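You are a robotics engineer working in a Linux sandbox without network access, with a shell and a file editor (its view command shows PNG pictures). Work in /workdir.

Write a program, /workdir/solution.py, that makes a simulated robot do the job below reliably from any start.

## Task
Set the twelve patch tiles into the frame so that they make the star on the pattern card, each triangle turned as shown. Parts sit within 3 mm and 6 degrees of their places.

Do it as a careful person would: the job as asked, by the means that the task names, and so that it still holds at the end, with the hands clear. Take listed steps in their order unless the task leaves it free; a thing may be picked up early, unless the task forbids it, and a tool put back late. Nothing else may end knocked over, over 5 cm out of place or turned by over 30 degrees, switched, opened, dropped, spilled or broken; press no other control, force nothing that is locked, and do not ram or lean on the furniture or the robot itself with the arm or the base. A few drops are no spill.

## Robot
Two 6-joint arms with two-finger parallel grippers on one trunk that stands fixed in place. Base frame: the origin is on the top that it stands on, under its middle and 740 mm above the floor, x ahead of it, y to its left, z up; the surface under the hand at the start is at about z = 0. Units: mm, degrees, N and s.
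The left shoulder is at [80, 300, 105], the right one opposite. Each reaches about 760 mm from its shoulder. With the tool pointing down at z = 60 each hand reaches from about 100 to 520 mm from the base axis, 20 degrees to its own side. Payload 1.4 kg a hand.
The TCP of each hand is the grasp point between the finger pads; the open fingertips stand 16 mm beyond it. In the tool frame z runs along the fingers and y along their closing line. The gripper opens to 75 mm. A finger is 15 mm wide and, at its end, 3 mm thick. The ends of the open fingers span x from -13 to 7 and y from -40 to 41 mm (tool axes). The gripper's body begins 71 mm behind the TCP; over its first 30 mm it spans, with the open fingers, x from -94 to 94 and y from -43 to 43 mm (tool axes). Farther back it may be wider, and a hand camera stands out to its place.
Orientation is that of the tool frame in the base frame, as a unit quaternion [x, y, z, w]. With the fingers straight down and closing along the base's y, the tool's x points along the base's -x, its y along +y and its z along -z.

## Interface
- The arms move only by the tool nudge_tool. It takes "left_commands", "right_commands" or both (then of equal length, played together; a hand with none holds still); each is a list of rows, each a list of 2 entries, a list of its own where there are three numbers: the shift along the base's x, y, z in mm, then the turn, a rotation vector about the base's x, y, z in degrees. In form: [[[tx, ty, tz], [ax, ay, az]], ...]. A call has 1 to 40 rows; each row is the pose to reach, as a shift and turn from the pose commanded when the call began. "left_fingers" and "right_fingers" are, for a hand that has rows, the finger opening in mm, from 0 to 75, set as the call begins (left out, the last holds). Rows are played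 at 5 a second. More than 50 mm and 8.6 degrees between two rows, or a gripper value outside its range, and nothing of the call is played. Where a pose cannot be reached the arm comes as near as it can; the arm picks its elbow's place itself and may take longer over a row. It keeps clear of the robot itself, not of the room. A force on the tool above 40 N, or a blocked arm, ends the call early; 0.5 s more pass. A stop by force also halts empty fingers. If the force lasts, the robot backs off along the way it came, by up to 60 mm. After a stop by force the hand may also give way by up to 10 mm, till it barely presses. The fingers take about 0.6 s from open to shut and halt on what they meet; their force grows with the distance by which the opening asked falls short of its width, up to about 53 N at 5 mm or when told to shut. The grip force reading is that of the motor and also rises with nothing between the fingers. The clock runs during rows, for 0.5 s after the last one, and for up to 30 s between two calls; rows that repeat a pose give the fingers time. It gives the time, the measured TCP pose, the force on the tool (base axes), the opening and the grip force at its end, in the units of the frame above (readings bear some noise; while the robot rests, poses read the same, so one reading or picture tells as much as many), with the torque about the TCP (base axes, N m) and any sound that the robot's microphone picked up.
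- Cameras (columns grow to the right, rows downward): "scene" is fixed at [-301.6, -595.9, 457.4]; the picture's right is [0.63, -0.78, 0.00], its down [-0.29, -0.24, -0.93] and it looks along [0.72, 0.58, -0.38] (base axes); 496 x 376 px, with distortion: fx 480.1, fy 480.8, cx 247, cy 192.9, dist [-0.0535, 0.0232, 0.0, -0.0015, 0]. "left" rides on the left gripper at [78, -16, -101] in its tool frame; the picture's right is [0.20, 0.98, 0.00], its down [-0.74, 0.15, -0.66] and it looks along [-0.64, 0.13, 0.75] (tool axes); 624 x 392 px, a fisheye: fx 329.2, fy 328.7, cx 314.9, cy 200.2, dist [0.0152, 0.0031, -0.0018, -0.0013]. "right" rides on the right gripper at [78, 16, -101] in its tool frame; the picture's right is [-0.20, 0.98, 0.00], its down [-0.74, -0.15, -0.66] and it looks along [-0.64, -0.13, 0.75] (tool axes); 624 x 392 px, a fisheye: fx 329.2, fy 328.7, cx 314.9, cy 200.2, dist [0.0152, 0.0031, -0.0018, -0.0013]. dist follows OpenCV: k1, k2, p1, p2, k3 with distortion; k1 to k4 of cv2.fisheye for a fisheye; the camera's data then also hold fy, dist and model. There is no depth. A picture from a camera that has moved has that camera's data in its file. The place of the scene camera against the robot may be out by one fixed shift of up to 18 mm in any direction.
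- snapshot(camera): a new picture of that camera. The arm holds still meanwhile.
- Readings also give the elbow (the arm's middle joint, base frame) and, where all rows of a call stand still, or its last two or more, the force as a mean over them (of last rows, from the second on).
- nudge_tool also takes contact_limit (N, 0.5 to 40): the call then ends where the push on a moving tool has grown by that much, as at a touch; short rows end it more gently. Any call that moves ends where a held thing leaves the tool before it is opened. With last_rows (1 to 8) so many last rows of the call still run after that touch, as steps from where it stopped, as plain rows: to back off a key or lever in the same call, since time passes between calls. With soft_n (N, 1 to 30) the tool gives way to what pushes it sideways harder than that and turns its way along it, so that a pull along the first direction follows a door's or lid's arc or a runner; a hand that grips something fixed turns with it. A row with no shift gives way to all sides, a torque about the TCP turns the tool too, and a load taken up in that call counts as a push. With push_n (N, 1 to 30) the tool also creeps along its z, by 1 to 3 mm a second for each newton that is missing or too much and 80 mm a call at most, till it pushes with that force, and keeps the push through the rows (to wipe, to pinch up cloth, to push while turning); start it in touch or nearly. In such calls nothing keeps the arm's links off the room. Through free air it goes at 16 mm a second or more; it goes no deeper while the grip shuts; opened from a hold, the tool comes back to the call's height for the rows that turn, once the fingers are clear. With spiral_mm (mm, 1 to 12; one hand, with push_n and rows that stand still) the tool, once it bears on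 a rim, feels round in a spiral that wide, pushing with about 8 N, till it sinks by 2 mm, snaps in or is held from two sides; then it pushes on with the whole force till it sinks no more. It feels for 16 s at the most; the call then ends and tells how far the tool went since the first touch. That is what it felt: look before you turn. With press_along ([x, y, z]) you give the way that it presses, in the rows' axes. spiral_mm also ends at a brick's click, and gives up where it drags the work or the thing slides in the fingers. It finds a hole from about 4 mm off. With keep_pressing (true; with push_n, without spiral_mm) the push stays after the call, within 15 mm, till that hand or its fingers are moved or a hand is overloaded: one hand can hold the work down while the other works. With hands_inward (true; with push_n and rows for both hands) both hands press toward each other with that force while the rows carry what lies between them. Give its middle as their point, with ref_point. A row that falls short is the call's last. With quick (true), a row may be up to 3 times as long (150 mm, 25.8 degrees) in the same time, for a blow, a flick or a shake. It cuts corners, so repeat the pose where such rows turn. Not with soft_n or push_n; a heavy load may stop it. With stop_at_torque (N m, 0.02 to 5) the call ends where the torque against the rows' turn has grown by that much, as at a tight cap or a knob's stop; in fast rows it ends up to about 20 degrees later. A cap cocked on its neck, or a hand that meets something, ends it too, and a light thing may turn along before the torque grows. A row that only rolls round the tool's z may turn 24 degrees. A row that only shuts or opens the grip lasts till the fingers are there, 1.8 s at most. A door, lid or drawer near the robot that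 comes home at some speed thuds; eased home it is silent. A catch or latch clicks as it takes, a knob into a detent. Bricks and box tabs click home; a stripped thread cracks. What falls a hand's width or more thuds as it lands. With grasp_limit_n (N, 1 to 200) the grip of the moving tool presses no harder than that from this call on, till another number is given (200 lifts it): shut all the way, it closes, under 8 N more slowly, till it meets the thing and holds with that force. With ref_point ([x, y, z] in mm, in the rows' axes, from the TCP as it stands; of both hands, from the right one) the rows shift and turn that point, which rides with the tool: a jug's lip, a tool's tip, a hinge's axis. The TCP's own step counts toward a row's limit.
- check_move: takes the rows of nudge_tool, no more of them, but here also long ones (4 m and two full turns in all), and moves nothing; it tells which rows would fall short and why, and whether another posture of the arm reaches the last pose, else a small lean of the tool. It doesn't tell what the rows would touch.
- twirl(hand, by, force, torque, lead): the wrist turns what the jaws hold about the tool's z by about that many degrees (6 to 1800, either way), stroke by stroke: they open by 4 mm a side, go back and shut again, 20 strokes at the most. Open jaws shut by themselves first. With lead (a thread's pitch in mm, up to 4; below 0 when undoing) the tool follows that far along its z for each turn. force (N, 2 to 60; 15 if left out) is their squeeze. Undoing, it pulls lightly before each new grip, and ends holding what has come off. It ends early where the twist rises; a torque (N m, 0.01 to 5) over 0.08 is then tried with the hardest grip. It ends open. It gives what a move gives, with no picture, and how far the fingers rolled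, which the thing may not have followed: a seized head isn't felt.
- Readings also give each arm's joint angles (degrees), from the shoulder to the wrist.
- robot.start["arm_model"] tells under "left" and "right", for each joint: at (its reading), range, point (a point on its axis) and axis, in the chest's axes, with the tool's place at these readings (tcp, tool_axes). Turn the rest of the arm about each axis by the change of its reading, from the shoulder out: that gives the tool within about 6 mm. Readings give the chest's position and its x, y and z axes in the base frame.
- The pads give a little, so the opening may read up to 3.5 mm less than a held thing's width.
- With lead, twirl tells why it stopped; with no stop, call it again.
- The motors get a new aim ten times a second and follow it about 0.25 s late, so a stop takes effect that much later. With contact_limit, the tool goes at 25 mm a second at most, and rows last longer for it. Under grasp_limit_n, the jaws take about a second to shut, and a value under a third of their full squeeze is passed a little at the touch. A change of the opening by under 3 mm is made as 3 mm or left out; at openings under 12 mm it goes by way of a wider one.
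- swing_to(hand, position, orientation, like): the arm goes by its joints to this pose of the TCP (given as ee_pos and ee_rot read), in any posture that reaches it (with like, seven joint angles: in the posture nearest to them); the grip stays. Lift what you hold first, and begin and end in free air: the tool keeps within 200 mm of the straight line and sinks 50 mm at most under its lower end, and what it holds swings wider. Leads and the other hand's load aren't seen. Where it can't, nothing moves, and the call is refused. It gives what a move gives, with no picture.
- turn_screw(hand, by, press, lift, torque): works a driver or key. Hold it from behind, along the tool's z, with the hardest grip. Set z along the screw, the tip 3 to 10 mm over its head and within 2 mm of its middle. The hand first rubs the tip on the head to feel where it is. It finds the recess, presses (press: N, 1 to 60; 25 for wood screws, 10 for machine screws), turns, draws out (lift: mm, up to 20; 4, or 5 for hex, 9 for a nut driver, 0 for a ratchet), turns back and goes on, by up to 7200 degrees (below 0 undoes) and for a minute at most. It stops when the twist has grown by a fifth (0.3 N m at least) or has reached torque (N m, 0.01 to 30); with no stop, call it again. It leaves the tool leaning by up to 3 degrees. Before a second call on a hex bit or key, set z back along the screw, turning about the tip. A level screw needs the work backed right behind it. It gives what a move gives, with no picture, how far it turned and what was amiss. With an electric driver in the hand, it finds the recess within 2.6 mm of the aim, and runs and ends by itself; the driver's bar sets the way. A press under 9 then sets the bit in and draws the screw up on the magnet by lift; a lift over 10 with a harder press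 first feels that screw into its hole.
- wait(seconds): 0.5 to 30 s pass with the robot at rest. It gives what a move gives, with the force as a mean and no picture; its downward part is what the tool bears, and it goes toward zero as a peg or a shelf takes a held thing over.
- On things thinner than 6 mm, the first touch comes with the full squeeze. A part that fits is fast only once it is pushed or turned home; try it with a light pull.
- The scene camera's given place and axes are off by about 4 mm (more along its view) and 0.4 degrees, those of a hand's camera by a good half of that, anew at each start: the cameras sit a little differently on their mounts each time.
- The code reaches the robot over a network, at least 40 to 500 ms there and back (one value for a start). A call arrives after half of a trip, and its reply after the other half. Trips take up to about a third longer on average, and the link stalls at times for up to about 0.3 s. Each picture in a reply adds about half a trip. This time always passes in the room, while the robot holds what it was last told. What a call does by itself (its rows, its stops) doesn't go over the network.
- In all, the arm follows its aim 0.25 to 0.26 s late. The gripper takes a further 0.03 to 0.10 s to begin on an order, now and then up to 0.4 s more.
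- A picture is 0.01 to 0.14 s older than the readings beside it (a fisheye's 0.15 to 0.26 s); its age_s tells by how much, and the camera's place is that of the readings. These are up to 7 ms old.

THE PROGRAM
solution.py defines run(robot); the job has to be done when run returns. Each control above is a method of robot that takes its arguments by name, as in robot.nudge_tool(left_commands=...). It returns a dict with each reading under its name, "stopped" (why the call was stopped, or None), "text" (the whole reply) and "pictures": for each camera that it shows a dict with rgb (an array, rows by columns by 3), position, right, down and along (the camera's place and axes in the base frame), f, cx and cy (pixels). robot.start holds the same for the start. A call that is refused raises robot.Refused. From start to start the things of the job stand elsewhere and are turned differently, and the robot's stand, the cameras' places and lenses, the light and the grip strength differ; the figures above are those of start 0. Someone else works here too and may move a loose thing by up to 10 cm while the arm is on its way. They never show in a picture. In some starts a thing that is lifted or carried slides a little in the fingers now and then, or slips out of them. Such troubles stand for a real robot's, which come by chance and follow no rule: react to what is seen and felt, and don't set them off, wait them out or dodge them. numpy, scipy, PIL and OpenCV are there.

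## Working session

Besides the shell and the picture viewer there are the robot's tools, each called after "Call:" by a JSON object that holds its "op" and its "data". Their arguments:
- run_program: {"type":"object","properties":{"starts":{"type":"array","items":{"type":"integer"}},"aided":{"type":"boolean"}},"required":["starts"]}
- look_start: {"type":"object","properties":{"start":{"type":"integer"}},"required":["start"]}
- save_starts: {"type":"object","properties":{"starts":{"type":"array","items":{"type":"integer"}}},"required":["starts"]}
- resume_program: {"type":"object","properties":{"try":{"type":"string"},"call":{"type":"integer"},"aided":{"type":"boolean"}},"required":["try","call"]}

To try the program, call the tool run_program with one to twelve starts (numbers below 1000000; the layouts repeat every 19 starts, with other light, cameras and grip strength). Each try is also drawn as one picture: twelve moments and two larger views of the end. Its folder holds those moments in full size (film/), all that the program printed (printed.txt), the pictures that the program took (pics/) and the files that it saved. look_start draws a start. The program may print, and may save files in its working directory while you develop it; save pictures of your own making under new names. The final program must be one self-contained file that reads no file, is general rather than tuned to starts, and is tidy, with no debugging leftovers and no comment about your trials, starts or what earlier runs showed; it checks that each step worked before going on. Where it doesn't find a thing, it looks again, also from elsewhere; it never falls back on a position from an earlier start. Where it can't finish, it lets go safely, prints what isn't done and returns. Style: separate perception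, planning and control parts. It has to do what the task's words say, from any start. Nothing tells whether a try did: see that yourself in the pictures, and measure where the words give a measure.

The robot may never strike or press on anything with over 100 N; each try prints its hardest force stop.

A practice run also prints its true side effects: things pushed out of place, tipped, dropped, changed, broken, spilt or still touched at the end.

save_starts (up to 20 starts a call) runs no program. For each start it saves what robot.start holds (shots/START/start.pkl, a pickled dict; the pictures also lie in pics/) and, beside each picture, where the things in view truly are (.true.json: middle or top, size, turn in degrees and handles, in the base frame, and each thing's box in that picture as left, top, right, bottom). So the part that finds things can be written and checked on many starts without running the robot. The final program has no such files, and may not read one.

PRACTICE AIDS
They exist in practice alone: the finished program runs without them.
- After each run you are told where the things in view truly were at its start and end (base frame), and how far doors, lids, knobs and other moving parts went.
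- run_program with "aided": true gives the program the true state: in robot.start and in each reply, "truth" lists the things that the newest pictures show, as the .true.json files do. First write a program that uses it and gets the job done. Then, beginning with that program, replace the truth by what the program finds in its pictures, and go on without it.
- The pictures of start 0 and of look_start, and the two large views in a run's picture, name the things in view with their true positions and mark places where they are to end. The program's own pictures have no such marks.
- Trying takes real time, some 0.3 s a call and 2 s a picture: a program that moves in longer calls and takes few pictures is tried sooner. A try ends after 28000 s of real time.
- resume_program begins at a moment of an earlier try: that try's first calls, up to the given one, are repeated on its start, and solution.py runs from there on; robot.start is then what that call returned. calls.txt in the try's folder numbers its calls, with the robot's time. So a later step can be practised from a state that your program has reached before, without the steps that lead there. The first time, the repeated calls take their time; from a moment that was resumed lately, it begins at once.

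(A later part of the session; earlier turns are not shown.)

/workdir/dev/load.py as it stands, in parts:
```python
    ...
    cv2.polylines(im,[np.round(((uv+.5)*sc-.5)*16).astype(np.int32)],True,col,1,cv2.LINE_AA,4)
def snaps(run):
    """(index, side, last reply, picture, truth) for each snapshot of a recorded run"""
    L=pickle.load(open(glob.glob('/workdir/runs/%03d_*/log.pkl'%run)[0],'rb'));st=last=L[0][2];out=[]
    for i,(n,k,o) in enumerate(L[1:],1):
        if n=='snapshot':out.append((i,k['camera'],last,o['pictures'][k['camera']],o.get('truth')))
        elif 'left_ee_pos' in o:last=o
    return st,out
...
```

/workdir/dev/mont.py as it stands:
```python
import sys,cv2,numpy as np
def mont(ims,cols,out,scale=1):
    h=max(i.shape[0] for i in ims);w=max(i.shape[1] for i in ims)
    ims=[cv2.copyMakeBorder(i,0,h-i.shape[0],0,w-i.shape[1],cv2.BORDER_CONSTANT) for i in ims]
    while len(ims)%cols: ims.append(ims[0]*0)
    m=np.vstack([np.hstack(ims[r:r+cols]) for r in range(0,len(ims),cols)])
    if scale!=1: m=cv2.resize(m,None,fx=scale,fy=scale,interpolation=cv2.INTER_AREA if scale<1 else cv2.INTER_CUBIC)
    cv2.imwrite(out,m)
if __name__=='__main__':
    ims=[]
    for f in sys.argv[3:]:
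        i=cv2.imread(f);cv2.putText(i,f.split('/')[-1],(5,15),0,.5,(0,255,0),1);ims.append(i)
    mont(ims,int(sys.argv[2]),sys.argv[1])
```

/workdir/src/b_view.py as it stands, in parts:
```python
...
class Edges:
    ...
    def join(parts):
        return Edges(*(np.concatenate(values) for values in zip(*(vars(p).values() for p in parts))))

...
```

Call:
{"op": "run_program", "data": {"starts": [0,1,2,3,4,5]}}

```text
start 0: the program ran to its end; ended at 63 s after 182 calls; force stops 0; side effects: none; picture: runs/006_start0/film.png
truly, at the start (base frame, mm): red patch tile middle [430.0, -165.0, 18.0], turned -83.0 degrees; blue patch tile middle [470.0, -252.0, 18.0], turned -166.0 degrees; blue patch tile middle [457.0, 234.0, 18.0], turned 158.0 degrees; red patch tile middle [265.0, 210.0, 18.0], turned -176.0 degrees; blue patch tile middle [339.0, 236.0, 18.0], turned 176.0 degrees; blue patch tile middle [301.0, -321.0, 18.0], turned -81.0 degrees; red patch tile middle [289.0, 335.0, 18.0], turned 135.0 degrees; blue patch tile middle [378.0, -351.0, 18.0], turned 102.0 degrees; blue patch tile middle [201.0, -309.0, 18.0], turned 178.0 degrees; red patch tile middle [495.0, -323.0, 18.0], turned -80.0 degrees; blue patch tile middle [411.0, 389.0, 18.0], turned -91.0 degrees; blue patch tile middle [299.0, 411.0, 18.0], turned -31.0 degrees; patch frame middle [345.0, 30.0, 23.0], turned -90.0 degrees; purple work board middle [345.0, 30.0, 4.0], turned -90.0 degrees; star pattern card middle [626.0, -26.0, 133.0], turned -91.0 degrees
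truly, at the end (base frame, mm): red patch tile middle [430.0, -165.0, 18.0], turned -83.0 degrees; blue patch tile middle [470.0, -252.0, 18.0], turned -166.0 degrees; blue patch tile middle [457.0, 234.0, 18.0], turned 158.0 degrees; red patch tile middle [265.0, 210.0, 18.0], turned -176.0 degrees; blue patch tile middle [339.0, 236.0, 18.0], turned 176.0 degrees; blue patch tile middle [301.0, -321.0, 18.0], turned -81.0 degrees; red patch tile middle [289.0, 335.0, 18.0], turned 135.0 degrees; blue patch tile middle [378.0, -351.0, 18.0], turned 102.0 degrees; blue patch tile middle [201.0, -309.0, 18.0], turned 178.0 degrees; red patch tile middle [495.0, -323.0, 18.0], turned -80.0 degrees; blue patch tile middle [411.0, 389.0, 18.0], turned -91.0 degrees; blue patch tile middle [299.0, 411.0, 18.0], turned -31.0 degrees; patch frame middle [345.0, 30.0, 23.0], turned -90.0 degrees; purple work board middle [345.0, 30.0, 4.0], turned -90.0 degrees
cand [341.88  12.11  24.  ] 481 0.969758064516129
5 left 449 0.97 lag [ 0.67  0.06 -0.6  -0.19 -0.17 -0.25] err [ 0.65  7.78  0.6   3.01 -0.21 -1.2 ] innov [ 1.5   0.28 -0.93]
7 left 217 0.96 lag [ 0.98  0.01  0.44 -0.11 -0.17  0.06] err [-4.03  6.53 -3.56  2.57  0.91  0.57] innov [-2.2  -1.42 -1.85]
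(array([605.11, -77.17, 133.91]), {(0, 1): ('blue', 3), (0, 2): ('blue', 0), (1, 0): ('blue', 1), (1, 1): ('red', 1), (1, 2): ('red', 0), (1, 3): ('blue', 2), (2, 0): ('blue', 0), (2, 1): ('red', 2), (2, 2): ('red', 3), (2, 3): ('blue', 3), (3, 1): ('blue', 2), (3, 2): ('blue', 1)})
9 left 507 0.95 lag [-0.34 -0.55 -0.63  0.05  0.26 -0.36] err [-1.14  8.65  0.16  3.   -0.06 -0.36] innov [0.64 1.31 0.45]
11 left 15 0.58 lag [ 1.15 -0.19  1.39  0.01 -0.16  0.18] err [-7.09  3.12  0.56  1.95  2.16 -0.7 ] innov [0. 0. 0.]
13 left 49 0.54 lag [-0.11  0.17  0.45  0.08  0.03  0.05] err [-7.43  3.11  1.84  1.57  2.26 -1.35] innov [0. 0. 0.]
15 left 344 0.95 lag [ 1.22  1.43 -0.6   0.41 -0.06 -0.18] err [-0.02  7.7   1.23  2.57 -0.29 -1.1 ] innov [ 1.07 -0.57 -0.19]
{'stopped': None, 'text': 'every row is in reach', 'every row is in reach': '', 'pictures': {}}
169 right 536 0.92 lag [ 0.2   0.1   1.1  -0.36  0.02  0.09] err [ 4.07  7.63  0.23 -0.28 -2.66  1.4 ] innov [4.07 7.63 0.23]
171 right 326 0.93 lag [ 1.07 -0.19 -0.07  0.09  0.06  0.3 ] err [ 2.95 11.18  0.18 -0.43 -2.33  1.52] innov [-1.39  2.13 -1.27]
173 right 165 0.91 lag [ 0.09  0.15  0.01 -0.16 -0.35 -0.3 ] err [ 4.08  8.3   4.98 -0.7  -1.92  1.1 ] innov [-0.45 -0.27 -0.79]
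(array([607.46, -73.65, 133.86]), {(0, 1): ('blue', 3), (0, 2): ('blue', 0), (1, 0): ('blue', 1), (1, 1): ('red', 1), (1, 2): ('red', 0), (1, 3): ('blue', 2), (2, 0): ('blue', 0), (2, 1): ('red', 2), (2, 2): ('red', 3), (2, 3): ('blue', 3), (3, 1): ('blue', 2), (3, 2): ('blue', 1)})
175 right 567 0.95 lag [-0.55  0.6  -0.14  0.09  0.15 -0.12] err [ 5.72  8.34 -0.57 -0.57 -2.44  1.41] innov [ 1.38 -1.36  0.36]
177 right 0 0.0 lag [-0.04  0.15  0.25  0.18  0.22 -0.17] err [ 9.27  2.33 -0.29 -2.21 -1.24  1.68] innov [0. 0. 0.]
179 right 0 0.0 lag [-0.31  0.42  0.35 -0.23  0.17 -0.06] err [ 7.16 -1.25 -2.32 -2.25 -1.    2.1 ] innov [0. 0. 0.]
181 right 386 0.93 lag [ 0.29  0.13  0.77 -0.16 -0.02  0.14] err [ 7.07  6.92 -2.59 -0.29 -2.69  2.08] innov [ 1.11  0.69 -0.01]

start 1: the program ran to its end; ended at 41 s after 32 calls; force stops 0; side effects: none; picture: runs/006_start1/film.png
truly, at the start (base frame, mm): red patch tile middle [433.0, -177.0, 18.0], turned -27.0 degrees; blue patch tile middle [391.0, -342.0, 18.0], turned -162.0 degrees; blue patch tile middle [409.0, 210.0, 18.0], turned 55.0 degrees; red patch tile middle [466.0, 319.0, 18.0], turned 158.0 degrees; blue patch tile middle [250.0, 225.0, 18.0], turned -91.0 degrees; blue patch tile middle [490.0, -275.0, 18.0], turned 142.0 degrees; red patch tile middle [321.0, 391.0, 18.0], turned 14.0 degrees; blue patch tile middle [208.0, -181.0, 18.0], turned -41.0 degrees; blue patch tile middle [186.0, -303.0, 17.0], turned 93.0 degrees; red patch tile middle [304.0, -323.0, 18.0], turned 88.0 degrees; blue patch tile middle [183.0, 269.0, 16.0], turned 102.0 degrees; blue patch tile middle [324.0, 213.0, 18.0], turned -18.0 degrees; teal work board middle [300.0, -315.0, -118.0],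 turned -90.0 degrees; patch frame middle [345.0, 30.0, 23.0], turned -90.0 degrees; purple work board middle [345.0, 30.0, 4.0], turned -90.0 degrees; star pattern card middle [625.0, 37.0, 133.0], turned -93.0 degrees
truly, at the end (base frame, mm): red patch tile middle [433.0, -177.0, 18.0], turned -27.0 degrees; blue patch tile middle [391.0, -342.0, 18.0], turned -162.0 degrees; blue patch tile middle [409.0, 210.0, 18.0], turned 55.0 degrees; red patch tile middle [466.0, 319.0, 18.0], turned 158.0 degrees; blue patch tile middle [250.0, 225.0, 18.0], turned -91.0 degrees; blue patch tile middle [490.0, -275.0, 18.0], turned 142.0 degrees; red patch tile middle [321.0, 391.0, 18.0], turned 14.0 degrees; blue patch tile middle [208.0, -181.0, 18.0], turned -41.0 degrees; blue patch tile middle [186.0, -303.0, 17.0], turned 93.0 degrees; red patch tile middle [304.0, -323.0, 18.0], turned 88.0 degrees; blue patch tile middle [183.0, 269.0, 16.0], turned 102.0 degrees; blue patch tile middle [324.0, 213.0, 18.0], turned -18.0 degrees; teal work board middle [300.0, -315.0, -118.0], turned -90.0 degrees; patch frame middle [345.0, 30.0, 23.0], turned -90.0 degrees; purple work board middle [345.0, 30.0, 4.0], turned -90.0 degrees; star pattern card middle [625.0, 37.0, 133.0], turned -93.0 degrees
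cand [342.08  18.93  24.  ] 464 0.9547325102880658
5 left 451 0.96 lag [ 0.43  0.13 -0.32  0.11  0.14 -0.13] err [-1.02  3.97 -1.06  1.86  0.83 -0.43] innov [ 2.48 -1.79 -0.98]
7 left 210 0.91 lag [ 0.91 -0.54  0.78 -0.14 -0.19  0.25] err [-3.07  2.84 -4.84  1.74  1.96 -0.09] innov [-1.54 -0.68 -1.99]
(array([602.73, -15.5 , 133.43]), {(0, 1): ('blue', 3), (0, 2): ('blue', 0), (1, 0): ('blue', 1), (1, 1): ('red', 1), (1, 2): ('red', 0), (1, 3): ('blue', 2), (2, 0): ('blue', 0), (2, 1): ('red', 2), (2, 2): ('red', 3), (2, 3): ('blue', 3), (3, 1): ('blue', 2), (3, 2): ('blue', 1)})
9 left 509 0.95 lag [ 1.3   0.24 -0.34 -0.18  0.08 -0.05] err [-0.85  5.29 -0.31  1.75  0.97 -0.02] innov [0.3  1.93 0.9 ]
11 left 16 0.8 lag [ 1.71 -1.09  0.2  -0.11 -0.04  0.07] err [-4.09  0.68 -0.    0.36  1.86 -0.45] innov [0. 0. 0.]
13 left 46 0.56 lag [ 0.13 -0.13  1.4  -0.04  0.17 -0.01] err [-3.84  0.63  1.76  0.05  1.9  -0.69] innov [0. 0. 0.]
15 left 340 0.93 lag [ 0.71 -0.64  0.57 -0.01  0.14 -0.02] err [-0.33  4.46  1.19  1.16  0.82 -0.75] innov [ 0.74  0.42 -0.24]
19 right 500 0.91 lag [ 1.2  -1.6   0.6  -0.11 -0.03 -0.13] err [ 2.94 10.27  1.15 -0.02 -3.19  2.24] innov [ 2.94 10.27  1.15]
21 right 314 0.92 lag [ 0.7   0.3   1.03  0.02 -0.06  0.02] err [ 7.61 11.79  1.25 -0.19 -2.89  2.87] innov [ 3.89 -0.67 -1.4 ]
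23 right 172 0.89 lag [ 0.33 -1.04 -0.03 -0.05 -0.11 -0.26] err [ 5.67  9.02  6.41 -0.99 -2.17  1.81] innov [-2.17  1.12 -1.95]
(array([605.33,  -8.17, 134.3 ]), {(0, 1): ('blue', 3), (0, 2): ('blue', 0), (1, 0): ('blue', 1), (1, 1): ('red', 1), (1, 2): ('red', 0), (1, 3): ('blue', 2), (2, 0): ('blue', 0), (2, 1): ('red', 2), (2, 2): ('red', 3), (2, 3): ('blue', 3), (3, 1): ('blue', 2), (3, 2): ('blue', 1)})
25 right 561 0.96 lag [-0.24 -0.17 -0.19  0.15  0.3  -0.17] err [ 8.24  9.5   0.31 -0.33 -3.07  2.45] innov [ 1.74 -1.    0.49]
27 right 0 0.0 lag [ 0.26  0.64 -0.06 -0.09  0.21 -0.02] err [11.18  0.78  0.36 -2.51 -1.81  2.68] innov [0. 0. 0.]
29 right 0 0.0 lag [-0.75  0.21  1.56  0.01  0.27 -0.01] err [ 9.   -3.04 -2.41 -2.35 -1.62  3.09] innov [0. 0. 0.]
31 right 370 0.9 lag [-0.05  0.33  1.6  -0.37 -0.06 -0.02] err [ 9.78  7.67 -2.85  0.07 -3.17  2.96] innov [ 1.05  0.58 -0.25]

start 2: the program ran to its end; ended at 42 s after 32 calls; force stops 0; side effects: none; picture: runs/006_start2/film.png
truly, at the start (base frame, mm): red patch tile middle [401.0, -171.0, 18.0], turned -47.0 degrees; blue patch tile middle [487.0, -315.0, 18.0], turned 97.0 degrees; blue patch tile middle [430.0, 225.0, 18.0], turned -179.0 degrees; red patch tile middle [185.0, 215.0, 16.0], turned 2.0 degrees; blue patch tile middle [298.0, 235.0, 18.0], turned 91.0 degrees; blue patch tile middle [316.0, -289.0, 18.0], turned -9.0 degrees; red patch tile middle [481.0, 397.0, 18.0], turned 125.0 degrees; blue patch tile middle [232.0, -185.0, 18.0], turned 36.0 degrees; blue patch tile middle [217.0, -264.0, 18.0], turned 61.0 degrees; red patch tile middle [424.0, -324.0, 18.0], turned -91.0 degrees; blue patch tile middle [242.0, 394.0, 18.0], turned -75.0 degrees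; blue patch tile middle [324.0, 361.0, 18.0], turned -76.0 degrees; teal work board middle [300.0, -315.0, -118.0], turned -90.0 degrees; patch frame middle [345.0, 30.0, 23.0], turned -90.0 degrees; purple work board middle [345.0, 30.0, 4.0], turned -90.0 degrees; star pattern card middle [631.0, 34.0, 133.0], turned -91.0 degrees
truly, at the end (base frame, mm): red patch tile middle [401.0, -171.0, 18.0], turned -47.0 degrees; blue patch tile middle [487.0, -315.0, 18.0], turned 97.0 degrees; blue patch tile middle [430.0, 225.0, 18.0], turned -179.0 degrees; red patch tile middle [185.0, 215.0, 16.0], turned 2.0 degrees; blue patch tile middle [298.0, 235.0, 18.0], turned 91.0 degrees; blue patch tile middle [316.0, -289.0, 18.0], turned -9.0 degrees; red patch tile middle [481.0, 397.0, 18.0], turned 125.0 degrees; blue patch tile middle [232.0, -185.0, 18.0], turned 36.0 degrees; blue patch tile middle [217.0, -264.0, 18.0], turned 61.0 degrees; red patch tile middle [424.0, -324.0, 18.0], turned -91.0 degrees; blue patch tile middle [242.0, 394.0, 18.0], turned -75.0 degrees; blue patch tile middle [324.0, 361.0, 18.0], turned -76.0 degrees; teal work board middle [300.0, -315.0, -118.0], turned -90.0 degrees; patch frame middle [345.0, 30.0, 23.0], turned -90.0 degrees; purple work board middle [345.0, 30.0, 4.0], turned -90.0 degrees; star pattern card middle [631.0, 34.0, 133.0], turned -91.0 degrees
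cand [330.86 -16.87  24.  ] 110 0.2071563088512241
cand [330.86  25.13  24.  ] 472 0.9477911646586346
5 left 438 0.93 lag [ 0.58 -0.41  0.58 -0.25  0.05 -0.3 ] err [-13.39   7.67  -0.88   3.49   1.84   3.32] innov [-7.79 -1.8  -0.36]
7 left 181 0.95 lag [-0.    0.46  0.79  0.02 -0.22  0.22] err [-8.69  1.27 -7.88  0.04  3.14  3.33] innov [ 1.53 -0.93  0.37]
(array([601.14, -26.11, 133.49]), {(0, 1): ('blue', 3), (0, 2): ('blue', 0), (1, 0): ('blue', 1), (1, 1): ('red', 1), (1, 2): ('red', 0), (1, 3): ('blue', 2), (2, 0): ('blue', 0), (2, 1): ('red', 2), (2, 2): ('red', 3), (2, 3): ('blue', 3), (3, 1): ('blue', 2), (3, 2): ('blue', 1)})
9 left 498 0.93 lag [-0.54 -1.24 -0.46 -0.11  0.45 -0.22] err [-9.2   4.42 -0.38  3.09  2.05  3.8 ] innov [-0.14  1.25  0.83]
11 left 15 1.0 lag [-0.16 -0.24  0.38 -0.31  0.25  0.24] err [-9.11 -5.82 -0.15  0.43  3.62  3.49] innov [0. 0. 0.]
13 left 78 0.87 lag [-1.51 -1.09  1.92 -0.27 -0.08  0.11] err [-8.36 -5.08  3.56  1.05  4.07  2.91] innov [0. 0. 0.]
15 left 331 0.84 lag [-0.67  0.84  0.32  0.12  0.1  -0.1 ] err [-7.55  3.08  1.65  3.8   1.33  2.79] innov [ 0.86 -1.08 -1.59]
19 right 520 0.92 lag [ 0.3  -1.2  -0.5  -0.25  0.05 -0.02] err [-0.93  3.63 -0.91 -1.85 -2.61  2.32] innov [-0.93  3.63 -0.91]
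21 right 330 0.95 lag [ 0.27 -0.15 -0.28  0.15  0.08 -0.11] err [ 2.59  5.97 -0.68 -1.91 -2.02  2.96] innov [ 3.68 -0.41 -1.78]
23 right 173 0.98 lag [ 0.37  0.25 -0.28 -0.04 -0.33 -0.26] err [ 0.33  4.73  0.44 -2.11 -1.15  1.06] innov [-1.93  1.41 -1.76]
(array([607.53, -14.21, 134.34]), {(0, 1): ('blue', 3), (0, 2): ('blue', 0), (1, 0): ('blue', 1), (1, 1): ('red', 1), (1, 2): ('red', 0), (1, 3): ('blue', 2), (2, 0): ('blue', 0), (2, 1): ('red', 2), (2, 2): ('red', 3), (2, 3): ('blue', 3), (3, 1): ('blue', 2), (3, 2): ('blue', 1)})
25 right 569 0.96 lag [-0.11  1.62  0.32 -0.13  0.21  0.43] err [ 0.95  3.74 -1.56 -2.17 -2.05  2.37] innov [ 0.84 -1.1   0.44]
27 right 0 0.0 lag [ 0.6   2.22  0.84  0.28 -0.09 -0.18] err [ 2.33  1.7  -1.26 -2.92  0.24  2.51] innov [0. 0. 0.]
29 right 0 0.0 lag [-0.87 -0.42 -1.01 -0.09  0.16 -0.17] err [ 0.15 -1.75 -2.37 -2.64  0.45  3.21] innov [0. 0. 0.]
31 right 404 0.95 lag [ 0.46 -0.12  0.2  -0.38 -0.1   0.03] err [ 3.06  1.57 -2.63 -1.69 -2.08  3.07] innov [1.31 0.77 0.01]

start 3: the program ran to its end; ended at 51 s after 32 calls; force stops 0; side effects: none; picture: runs/006_start3/film.png
truly, at the start (base frame, mm): red patch tile middle [435.0, -249.0, 18.0], turned 115.0 degrees; blue patch tile middle [437.0, -396.0, 18.0], turned 132.0 degrees; blue patch tile middle [380.0, 125.0, 18.0], turned -179.0 degrees; red patch tile middle [442.0, 297.0, 18.0], turned 78.0 degrees; blue patch tile middle [282.0, 294.0, 18.0], turned 58.0 degrees; blue patch tile middle [306.0, -353.0, 18.0], turned 155.0 degrees; red patch tile middle [364.0, 240.0, 18.0], turned -105.0 degrees; blue patch tile middle [352.0, -446.0, 18.0], turned 27.0 degrees; blue patch tile middle [233.0, -389.0, 18.0], turned -68.0 degrees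; red patch tile middle [170.0, -238.0, 18.0], turned -97.0 degrees; blue patch tile middle [192.0, 158.0, 18.0], turned -46.0 degrees; blue patch tile middle [202.0, 267.0, 18.0], turned -8.0 degrees; pin box middle [345.0, -415.0, -105.0], turned -96.0 degrees; patch frame middle [295.0, -70.0, 23.0], turned -90.0 degrees; purple work board middle [295.0, -70.0, 4.0], turned -90.0 degrees; round tape measure middle [250.0, -410.0, -105.0], turned -50.0 degrees
truly, at the end (base frame, mm): red patch tile middle [435.0, -249.0, 18.0], turned 115.0 degrees; blue patch tile middle [437.0, -396.0, 18.0], turned 132.0 degrees; blue patch tile middle [380.0, 125.0, 18.0], turned -179.0 degrees; red patch tile middle [442.0, 297.0, 18.0], turned 78.0 degrees; blue patch tile middle [282.0, 294.0, 18.0], turned 58.0 degrees; blue patch tile middle [306.0, -353.0, 18.0], turned 155.0 degrees; red patch tile middle [364.0, 240.0, 18.0], turned -105.0 degrees; blue patch tile middle [352.0, -446.0, 18.0], turned 27.0 degrees; blue patch tile middle [233.0, -389.0, 18.0], turned -68.0 degrees; red patch tile middle [170.0, -238.0, 18.0], turned -97.0 degrees; blue patch tile middle [192.0, 158.0, 18.0], turned -46.0 degrees; blue patch tile middle [202.0, 267.0, 18.0], turned -8.0 degrees; round tape measure middle [250.0, -410.0, -105.0], turned -50.0 degrees; pin box middle [345.0, -415.0, -105.0], turned -96.0 degrees; teal work board middle [250.0, -415.0, -118.0], turned -90.0 degrees; patch frame middle [295.0, -70.0, 23.0], turned -90.0 degrees
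cand [298.17 -28.4   24.  ] 578 0.9352750809061489
5 left 337 0.92 lag [-0.02  1.12 -0.67  0.37 -0.07 -0.35] err [ 14.52 -14.74  -0.47  -4.41  -2.49  -1.19] innov [ 4.31 -2.29 -2.2 ]
7 left 93 0.94 lag [ 0.16  0.62  0.42  0.02 -0.17  0.19] err [14.68 -9.77 12.25 -2.4  -3.55 -2.15] innov [0. 0. 0.]
None
9 left 566 0.97 lag [ 0.51 -0.24 -0.45 -0.09  0.48 -0.16] err [ 15.34 -12.85  -0.05  -4.27  -2.92  -0.62] innov [ 0.62 -0.29  0.03]
11 left 0 0.0 lag [ 1.06  0.13  0.3  -0.18 -0.1  -0.23] err [19.84  3.76 -0.29 -0.55 -5.12 -0.62] innov [0. 0. 0.]
  [call 12] None ['left hand out of reach, approached as far as the arm can: row 4 (row 4: joint 4 at its end (1 is at the shoulder); short by 24.0 mm and 4.0 degrees)']
13 left 0 0.0 lag [0. 0. 0. 0. 0. 0.] err [18.71  4.13 -3.85 -0.37 -5.16 -0.15] innov [0. 0. 0.]
  [call 14] None ['left hand out of reach, approached as far as the arm can: row 4 (row 4: joint 4 at its end (1 is at the shoulder); short by 11.0 mm and 3.0 degrees)']
15 left 63 0.58 lag [0. 0. 0. 0. 0. 0.] err [18.53 -3.66 -4.35 -2.31 -4.64 -0.13] innov [0. 0. 0.]
19 right 493 0.98 lag [-0.6   0.8   0.6   0.   -0.   -0.16] err [17.04  1.18 -3.52  0.68 -2.58 -3.5 ] innov [17.04  1.18 -3.52]
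21 right 437 0.93 lag [-0.79  0.48  0.01  0.34  0.26 -0.08] err [11.77 -2.46 -2.58  0.42 -2.59 -3.92] innov [-4.5  -0.56  0.7 ]
23 right 115 0.93 lag [ 0.25 -0.66 -0.16  0.3  -0.27 -0.08] err [11.18 -3.5   2.67  1.64 -2.46 -3.95] innov [0. 0. 0.]
None
25 right 510 1.0 lag [-0.2   0.74  0.31  0.32  0.32  0.23] err [11.92 -2.1  -3.75  0.19 -2.56 -4.43] innov [-0.7  -0.48 -0.03]
27 right 36 1.0 lag [ 0.3  -0.16 -2.25  0.24  0.09  0.07] err [ 6.31 -9.7  -3.62 -1.82 -1.79 -4.34] innov [0. 0. 0.]
  [call 28] None ['right hand out of reach, approached as far as the arm can: row 4 (row 4: joint 4 at its end (1 is at the shoulder); short by 9.0 mm and 1.0 degrees)']
29 right 122 0.99 lag [0. 0. 0. 0. 0. 0.] err [ 5.93 -5.9  -5.23 -2.61 -1.62 -4.18] innov [0.59 1.78 0.79]
  [call 30] None ['right hand out of reach, approached as far as the arm can: row 7 (row 7: joint 4 at its end (1 is at the shoulder); short by 11.0 mm and 3.0 degrees)']
31 right 468 0.98 lag [0. 0. 0. 0. 0. 0.] err [ 8.05 -0.9  -5.92 -0.86 -3.13 -4.32] innov [ 0.21 -0.25  0.02]

start 4: the program ran to its end; ended at 59 s after 32 calls; force stops 0; side effects: none; picture: runs/006_start4/film.png
truly, at the start (base frame, mm): red patch tile middle [380.0, -165.0, 18.0], turned -83.0 degrees; blue patch tile middle [455.0, -275.0, 16.0], turned 124.0 degrees; blue patch tile middle [393.0, 220.0, 18.0], turned 166.0 degrees; red patch tile middle [205.0, 360.0, 18.0], turned 75.0 degrees; blue patch tile middle [182.0, 289.0, 18.0], turned -114.0 degrees; blue patch tile middle [279.0, -142.0, 18.0], turned -83.0 degrees; red patch tile middle [453.0, 333.0, 17.0], turned -28.0 degrees; blue patch tile middle [170.0, -143.0, 18.0], turned -106.0 degrees; blue patch tile middle [170.0, -345.0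, 18.0], turned -83.0 degrees; red patch tile middle [302.0, -263.0, 18.0], turned 108.0 degrees; blue patch tile middle [381.0, 407.0, 18.0], turned -153.0 degrees; blue patch tile middle [276.0, 357.0, 18.0], turned -20.0 degrees; patch frame middle [295.0, 30.0, 23.0], turned -90.0 degrees; purple work board middle [295.0, 30.0, 4.0], turned -90.0 degrees; star pattern card middle [571.0, -12.0, 133.0], turned -89.0 degrees
truly, at the end (base frame, mm): red patch tile middle [380.0, -165.0, 18.0], turned -83.0 degrees; blue patch tile middle [455.0, -275.0, 16.0], turned 124.0 degrees; blue patch tile middle [393.0, 220.0, 18.0], turned 166.0 degrees; red patch tile middle [205.0, 360.0, 18.0], turned 75.0 degrees; blue patch tile middle [182.0, 289.0, 18.0], turned -114.0 degrees; blue patch tile middle [279.0, -142.0, 18.0], turned -83.0 degrees; red patch tile middle [453.0, 333.0, 17.0], turned -28.0 degrees; blue patch tile middle [170.0, -143.0, 18.0], turned -106.0 degrees; blue patch tile middle [170.0, -345.0, 18.0], turned -83.0 degrees; red patch tile middle [302.0, -263.0, 18.0], turned 108.0 degrees; blue patch tile middle [381.0, 407.0, 18.0], turned -153.0 degrees; blue patch tile middle [276.0, 357.0, 18.0], turned -20.0 degrees; patch frame middle [295.0, 30.0, 23.0], turned -90.0 degrees; purple work board middle [295.0, 30.0, 4.0], turned -90.0 degrees; star pattern card middle [571.0, -12.0, 133.0], turned -89.0 degrees
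cand [287.88  25.83  24.  ] 482 0.9432485322896281
5 left 493 0.95 lag [-0.16  0.46  0.55 -0.22  0.1  -0.04] err [ 3.21  0.51  2.06  1.08 -1.17 -0.06] innov [ 0.35 -2.32 -0.48]
7 left 104 0.98 lag [ 0.44  0.39  0.46 -0.15 -0.14  0.28] err [ 2.9   1.46  2.95  0.86 -0.69  0.85] innov [0. 0. 0.]
None
9 left 478 0.96 lag [ 0.73 -0.92  0.   -0.19 -0.05  0.05] err [ 3.01  0.69  1.11  1.17 -1.17  1.44] innov [-0.22 -0.25  0.1 ]
11 left 0 0.0 lag [ 0.62 -0.27  0.06 -0.15 -0.08 -0.03] err [1.13 2.86 1.24 1.65 0.12 1.45] innov [0. 0. 0.]
13 left 79 0.86 lag [-0.95  0.43 -0.52 -0.03 -0.05  0.12] err [0.31 3.1  0.76 1.93 0.5  0.99] innov [0. 0. 0.]
15 left 407 0.93 lag [0.34 0.02 0.21 0.26 0.05 0.03] err [ 4.2   0.11 -0.1   1.47 -1.76  1.47] innov [ 1.62 -1.09 -0.8 ]
19 right 527 0.9 lag [-0.    1.1  -0.1   0.   -0.   -0.13] err [ 4.95 -0.96 -1.53 -0.53  0.13 -3.76] innov [ 4.95 -0.96 -1.53]
21 right 409 0.93 lag [ 0.57  1.01 -0.81  0.14  0.12  0.06] err [-5.51 -4.14 -1.87 -0.82  0.51 -4.45] innov [-9.44  0.05  0.19]
23 right 77 0.96 lag [ 0.59 -0.27 -0.02  0.2  -0.22 -0.27] err [-2.1  -0.33 -3.85  2.21  0.67 -3.65] innov [0. 0. 0.]
(array([551.95, -73.88, 136.56]), {(0, 1): ('blue', 3), (0, 2): ('blue', 0), (1, 0): ('blue', 1), (1, 1): ('red', 1), (1, 2): ('red', 0), (1, 3): ('blue', 2), (2, 0): ('blue', 0), (2, 1): ('red', 2), (2, 2): ('red', 3), (2, 3): ('blue', 3), (3, 1): ('blue', 2), (3, 2): ('blue', 1)})
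25 right 496 0.91 lag [-0.7  -0.02 -1.13  0.12  0.25  0.12] err [-3.17 -2.81 -1.82 -0.73  0.66 -4.6 ] innov [ 0.55 -1.4   0.08]
27 right 0 0.0 lag [ 0.07  0.41  0.92  0.12 -0.12 -0.3 ] err [-3.37  0.78 -1.92  0.04  1.02 -4.52] innov [0. 0. 0.]
29 right 0 0.0 lag [-0.18 -0.2   0.37  0.16  0.06 -0.11] err [-2.73  1.53 -0.86 -0.86  1.4  -4.3 ] innov [0. 0. 0.]
31 right 426 0.92 lag [ 1.15 -0.8   0.08 -0.29  0.19 -0.01] err [-1.76 -1.25 -1.39 -1.4  -0.16 -4.4 ] innov [ 1.75  0.48 -0.61]

start 5: the program ran to its end; ended at 43 s after 32 calls; force stops 0; side effects: none; picture: runs/006_start5/film.png
truly, at the start (base frame, mm): red patch tile middle [478.0, -257.0, 18.0], turned 29.0 degrees; blue patch tile middle [497.0, -389.0, 18.0], turned -124.0 degrees; blue patch tile middle [449.0, 107.0, 18.0], turned -94.0 degrees; red patch tile middle [261.0, 295.0, 18.0], turned 34.0 degrees; blue patch tile middle [250.0, 125.0, 18.0], turned -91.0 degrees; blue patch tile middle [391.0, -444.0, 18.0], turned 71.0 degrees; red patch tile middle [380.0, 234.0, 18.0], turned 23.0 degrees; blue patch tile middle [241.0, -281.0, 18.0], turned -38.0 degrees; blue patch tile middle [225.0, -420.0, 18.0], turned -61.0 degrees; red patch tile middle [361.0, -329.0, 18.0], turned 15.0 degrees; blue patch tile middle [319.0, 109.0, 18.0], turned -69.0 degrees; blue patch tile middle [268.0, 211.0, 18.0], turned -174.0 degrees; label feeder middle [331.0, 260.0, -84.0], turned -90.0 degrees; patch frame middle [345.0, -70.0, 23.0], turned -90.0 degrees; purple work board middle [345.0, -70.0, 4.0], turned -90.0 degrees; star pattern card middle [641.0, -94.0, 133.0], turned -90.0 degrees
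truly, at the end (base frame, mm): red patch tile middle [478.0, -257.0, 18.0], turned 29.0 degrees; blue patch tile middle [497.0, -389.0, 18.0], turned -124.0 degrees; blue patch tile middle [449.0, 107.0, 18.0], turned -94.0 degrees; red patch tile middle [261.0, 295.0, 18.0], turned 34.0 degrees; blue patch tile middle [250.0, 125.0, 18.0], turned -91.0 degrees; blue patch tile middle [391.0, -444.0, 18.0], turned 71.0 degrees; red patch tile middle [380.0, 234.0, 18.0], turned 23.0 degrees; blue patch tile middle [241.0, -281.0, 18.0], turned -38.0 degrees; blue patch tile middle [225.0, -420.0, 18.0], turned -61.0 degrees; red patch tile middle [361.0, -329.0, 18.0], turned 15.0 degrees; blue patch tile middle [319.0, 109.0, 18.0], turned -69.0 degrees; blue patch tile middle [268.0, 211.0, 18.0], turned -174.0 degrees; label feeder middle [331.0, 260.0, -84.0], turned -90.0 degrees; patch frame middle [345.0, -70.0, 23.0], turned -90.0 degrees; purple work board middle [345.0, -70.0, 4.0], turned -90.0 degrees; grooved post middle [371.0, 304.0, -278.0], turned -82.0 degrees
cand [336.08 -70.37  24.  ] 548 0.8670886075949367
5 left 282 0.93 lag [-0.06  0.41 -0.15 -0.16  0.07  0.04] err [-0.37 -1.88 -3.24  2.2  -0.26  1.41] innov [-1.33 -7.42 -1.73]
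7 left 147 0.9 lag [ 1.76  0.85  0.18 -0.1  -0.34  0.01] err [-0.82  0.03 -4.86  1.63  0.9   0.81] innov [-2.55  2.1  -3.15]
None
9 left 589 0.96 lag [-0.35  0.45 -0.16 -0.11 -0.17 -0.18] err [ 1.42 -1.57 -2.46  2.38 -0.59 -0.68] innov [ 1.45 -0.88  1.33]
11 left 0 0.0 lag [ 1.75  0.36  0.95 -0.34 -0.18 -0.05] err [ 2.41 -1.08 -2.49  1.98  1.43 -0.92] innov [0. 0. 0.]
13 left 0 0.0 lag [-0.38 -0.22  0.87 -0.27 -0.23  0.16] err [ 1.09  1.65 -1.74  1.8   1.88 -1.55] innov [0. 0. 0.]
15 left 393 0.92 lag [1.09 1.46 1.38 0.01 0.18 0.04] err [ 2.85  1.26 -1.47  2.04 -0.42 -2.05] innov [0.63 0.93 0.43]
19 right 473 0.91 lag [ 0.1  -0.2  -1.6  -0.14  0.08  0.09] err [ 2.19 -0.3  -2.   -2.03 -2.07  1.28] innov [ 2.19 -0.3  -2.  ]
21 right 393 0.88 lag [ 0.66  0.49 -0.2  -0.05 -0.07  0.14] err [ 2.13  0.89 -0.4  -2.17 -2.01  1.25] innov [ 0.31 -0.11  0.11]
23 right 98 0.4 lag [ 0.01 -0.51 -0.28  0.1  -0.08 -0.35] err [ 1.6  -0.48  0.48 -1.96 -1.26 -0.44] innov [0. 0. 0.]
None
25 right 506 0.97 lag [ 0.07  0.58 -0.43  0.15  0.04  0.32] err [ 4.9  -1.04 -1.86 -2.24 -1.95  1.46] innov [ 3.13 -1.16  0.23]
27 right 27 0.54 lag [-1.64 -0.19  0.38  0.31 -0.04 -0.12] err [ 1.34 -4.55 -1.82 -2.92  0.38  1.47] innov [0. 0. 0.]
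29 right 78 0.54 lag [-1.03  0.    0.91  0.11  0.1  -0.11] err [-0.18 -6.08 -2.39 -2.61  0.59  2.16] innov [0. 0. 0.]
31 right 297 0.95 lag [ 0.57 -1.   -0.44 -0.38  0.02  0.14] err [ 6.44 -1.91 -2.48 -1.69 -2.    2.24] innov [1.4  0.12 0.04]
```

```bash
cd /workdir/dev && python3 - <<'EOF'
s=open('load.py').read()
s=s.replace("def snaps(run):","def snaps(run,start='*'):").replace("'/workdir/runs/%03d_*/log.pkl'%run","'/workdir/runs/%03d_start%s/log.pkl'%(run,start)")
open('load.py','w').write(s)
EOF
cat > t10.py <<'EOF'
from load import *
ims=[]
for s in(0,3,4,5):
    st,S=snaps(6,s)
    for i,h,last,pic,tr in(S[2],S[9]):
        if s or h=='left':ims.append(np.ascontiguousarray(pic['rgb'][::-1,::-1,::-1]))
mont(ims[:6],3,'/tmp/m.png')
L=pickle.load(open('../runs/006_start0/log.pkl','rb'));C=[o['text'] for n,k,o in L if n=='check_move'];it=iter(C)
for r in(90,105,120,135,150,170):
    print(r,' | '.join(''.join('.' if 'every' in t else ('S' if 'itself' in t or 'own' in t else 'j') for t in[next(it) for yaw in range(5)]) for p in range(5)))
print(*list(dict.fromkeys(C))[:40:8],sep='\n')
EOF
python3 t10.py
```

```text
90 j..jj | j.jjj | j.jjj | jjjjj | jjjjj
105 j..jj | j..jj | j..jj | j.jjj | jjjjj
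120 ..... | j.... | j.... | j.... | jj...
135 ..... | j.... | j.... | j.... | j....
150 ..... | ..... | j.... | j.... | j....
170 ..... | ..... | ..... | j.... | j....
left hand would fall short: row 1, 2 (row 1: the arm would meet the robot's body; short by 9.0 mm and 2.0 degrees; no clear posture reaches the last pose from here; it does with the tool turned by [-20.0, 21.0, 7.0] degrees about the base axes)
left hand would fall short: row 1, 2 (row 1: the arm would meet the robot's body; short by 24.0 mm and 6.0 degrees; no clear posture reaches the last pose from here; it does with the tool turned by [21.0, 21.0, 0.0] degrees about the base axes)
left hand would fall short: row 2 (row 2: the arm would meet the robot's body; short by 41.0 mm and 0.0 degrees; no clear posture reaches the last pose from here; it does with the tool turned by [-27.0, 12.0, 4.0] degrees about the base axes)
left hand would fall short: row 2 (row 2: the arm would meet the robot's body; short by 37.0 mm and 0.0 degrees; no clear posture reaches the last pose from here; it does with the tool turned by [-13.0, 6.0, -4.0] degrees about the base axes)
left hand would fall short: row 2 (row 2: the arm would meet the robot's body; short by 24.0 mm and 0.0 degrees; no clear posture reaches the last pose from here; it does with the tool turned by [-11.0, 10.0, 2.0] degrees about the base axes)
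```

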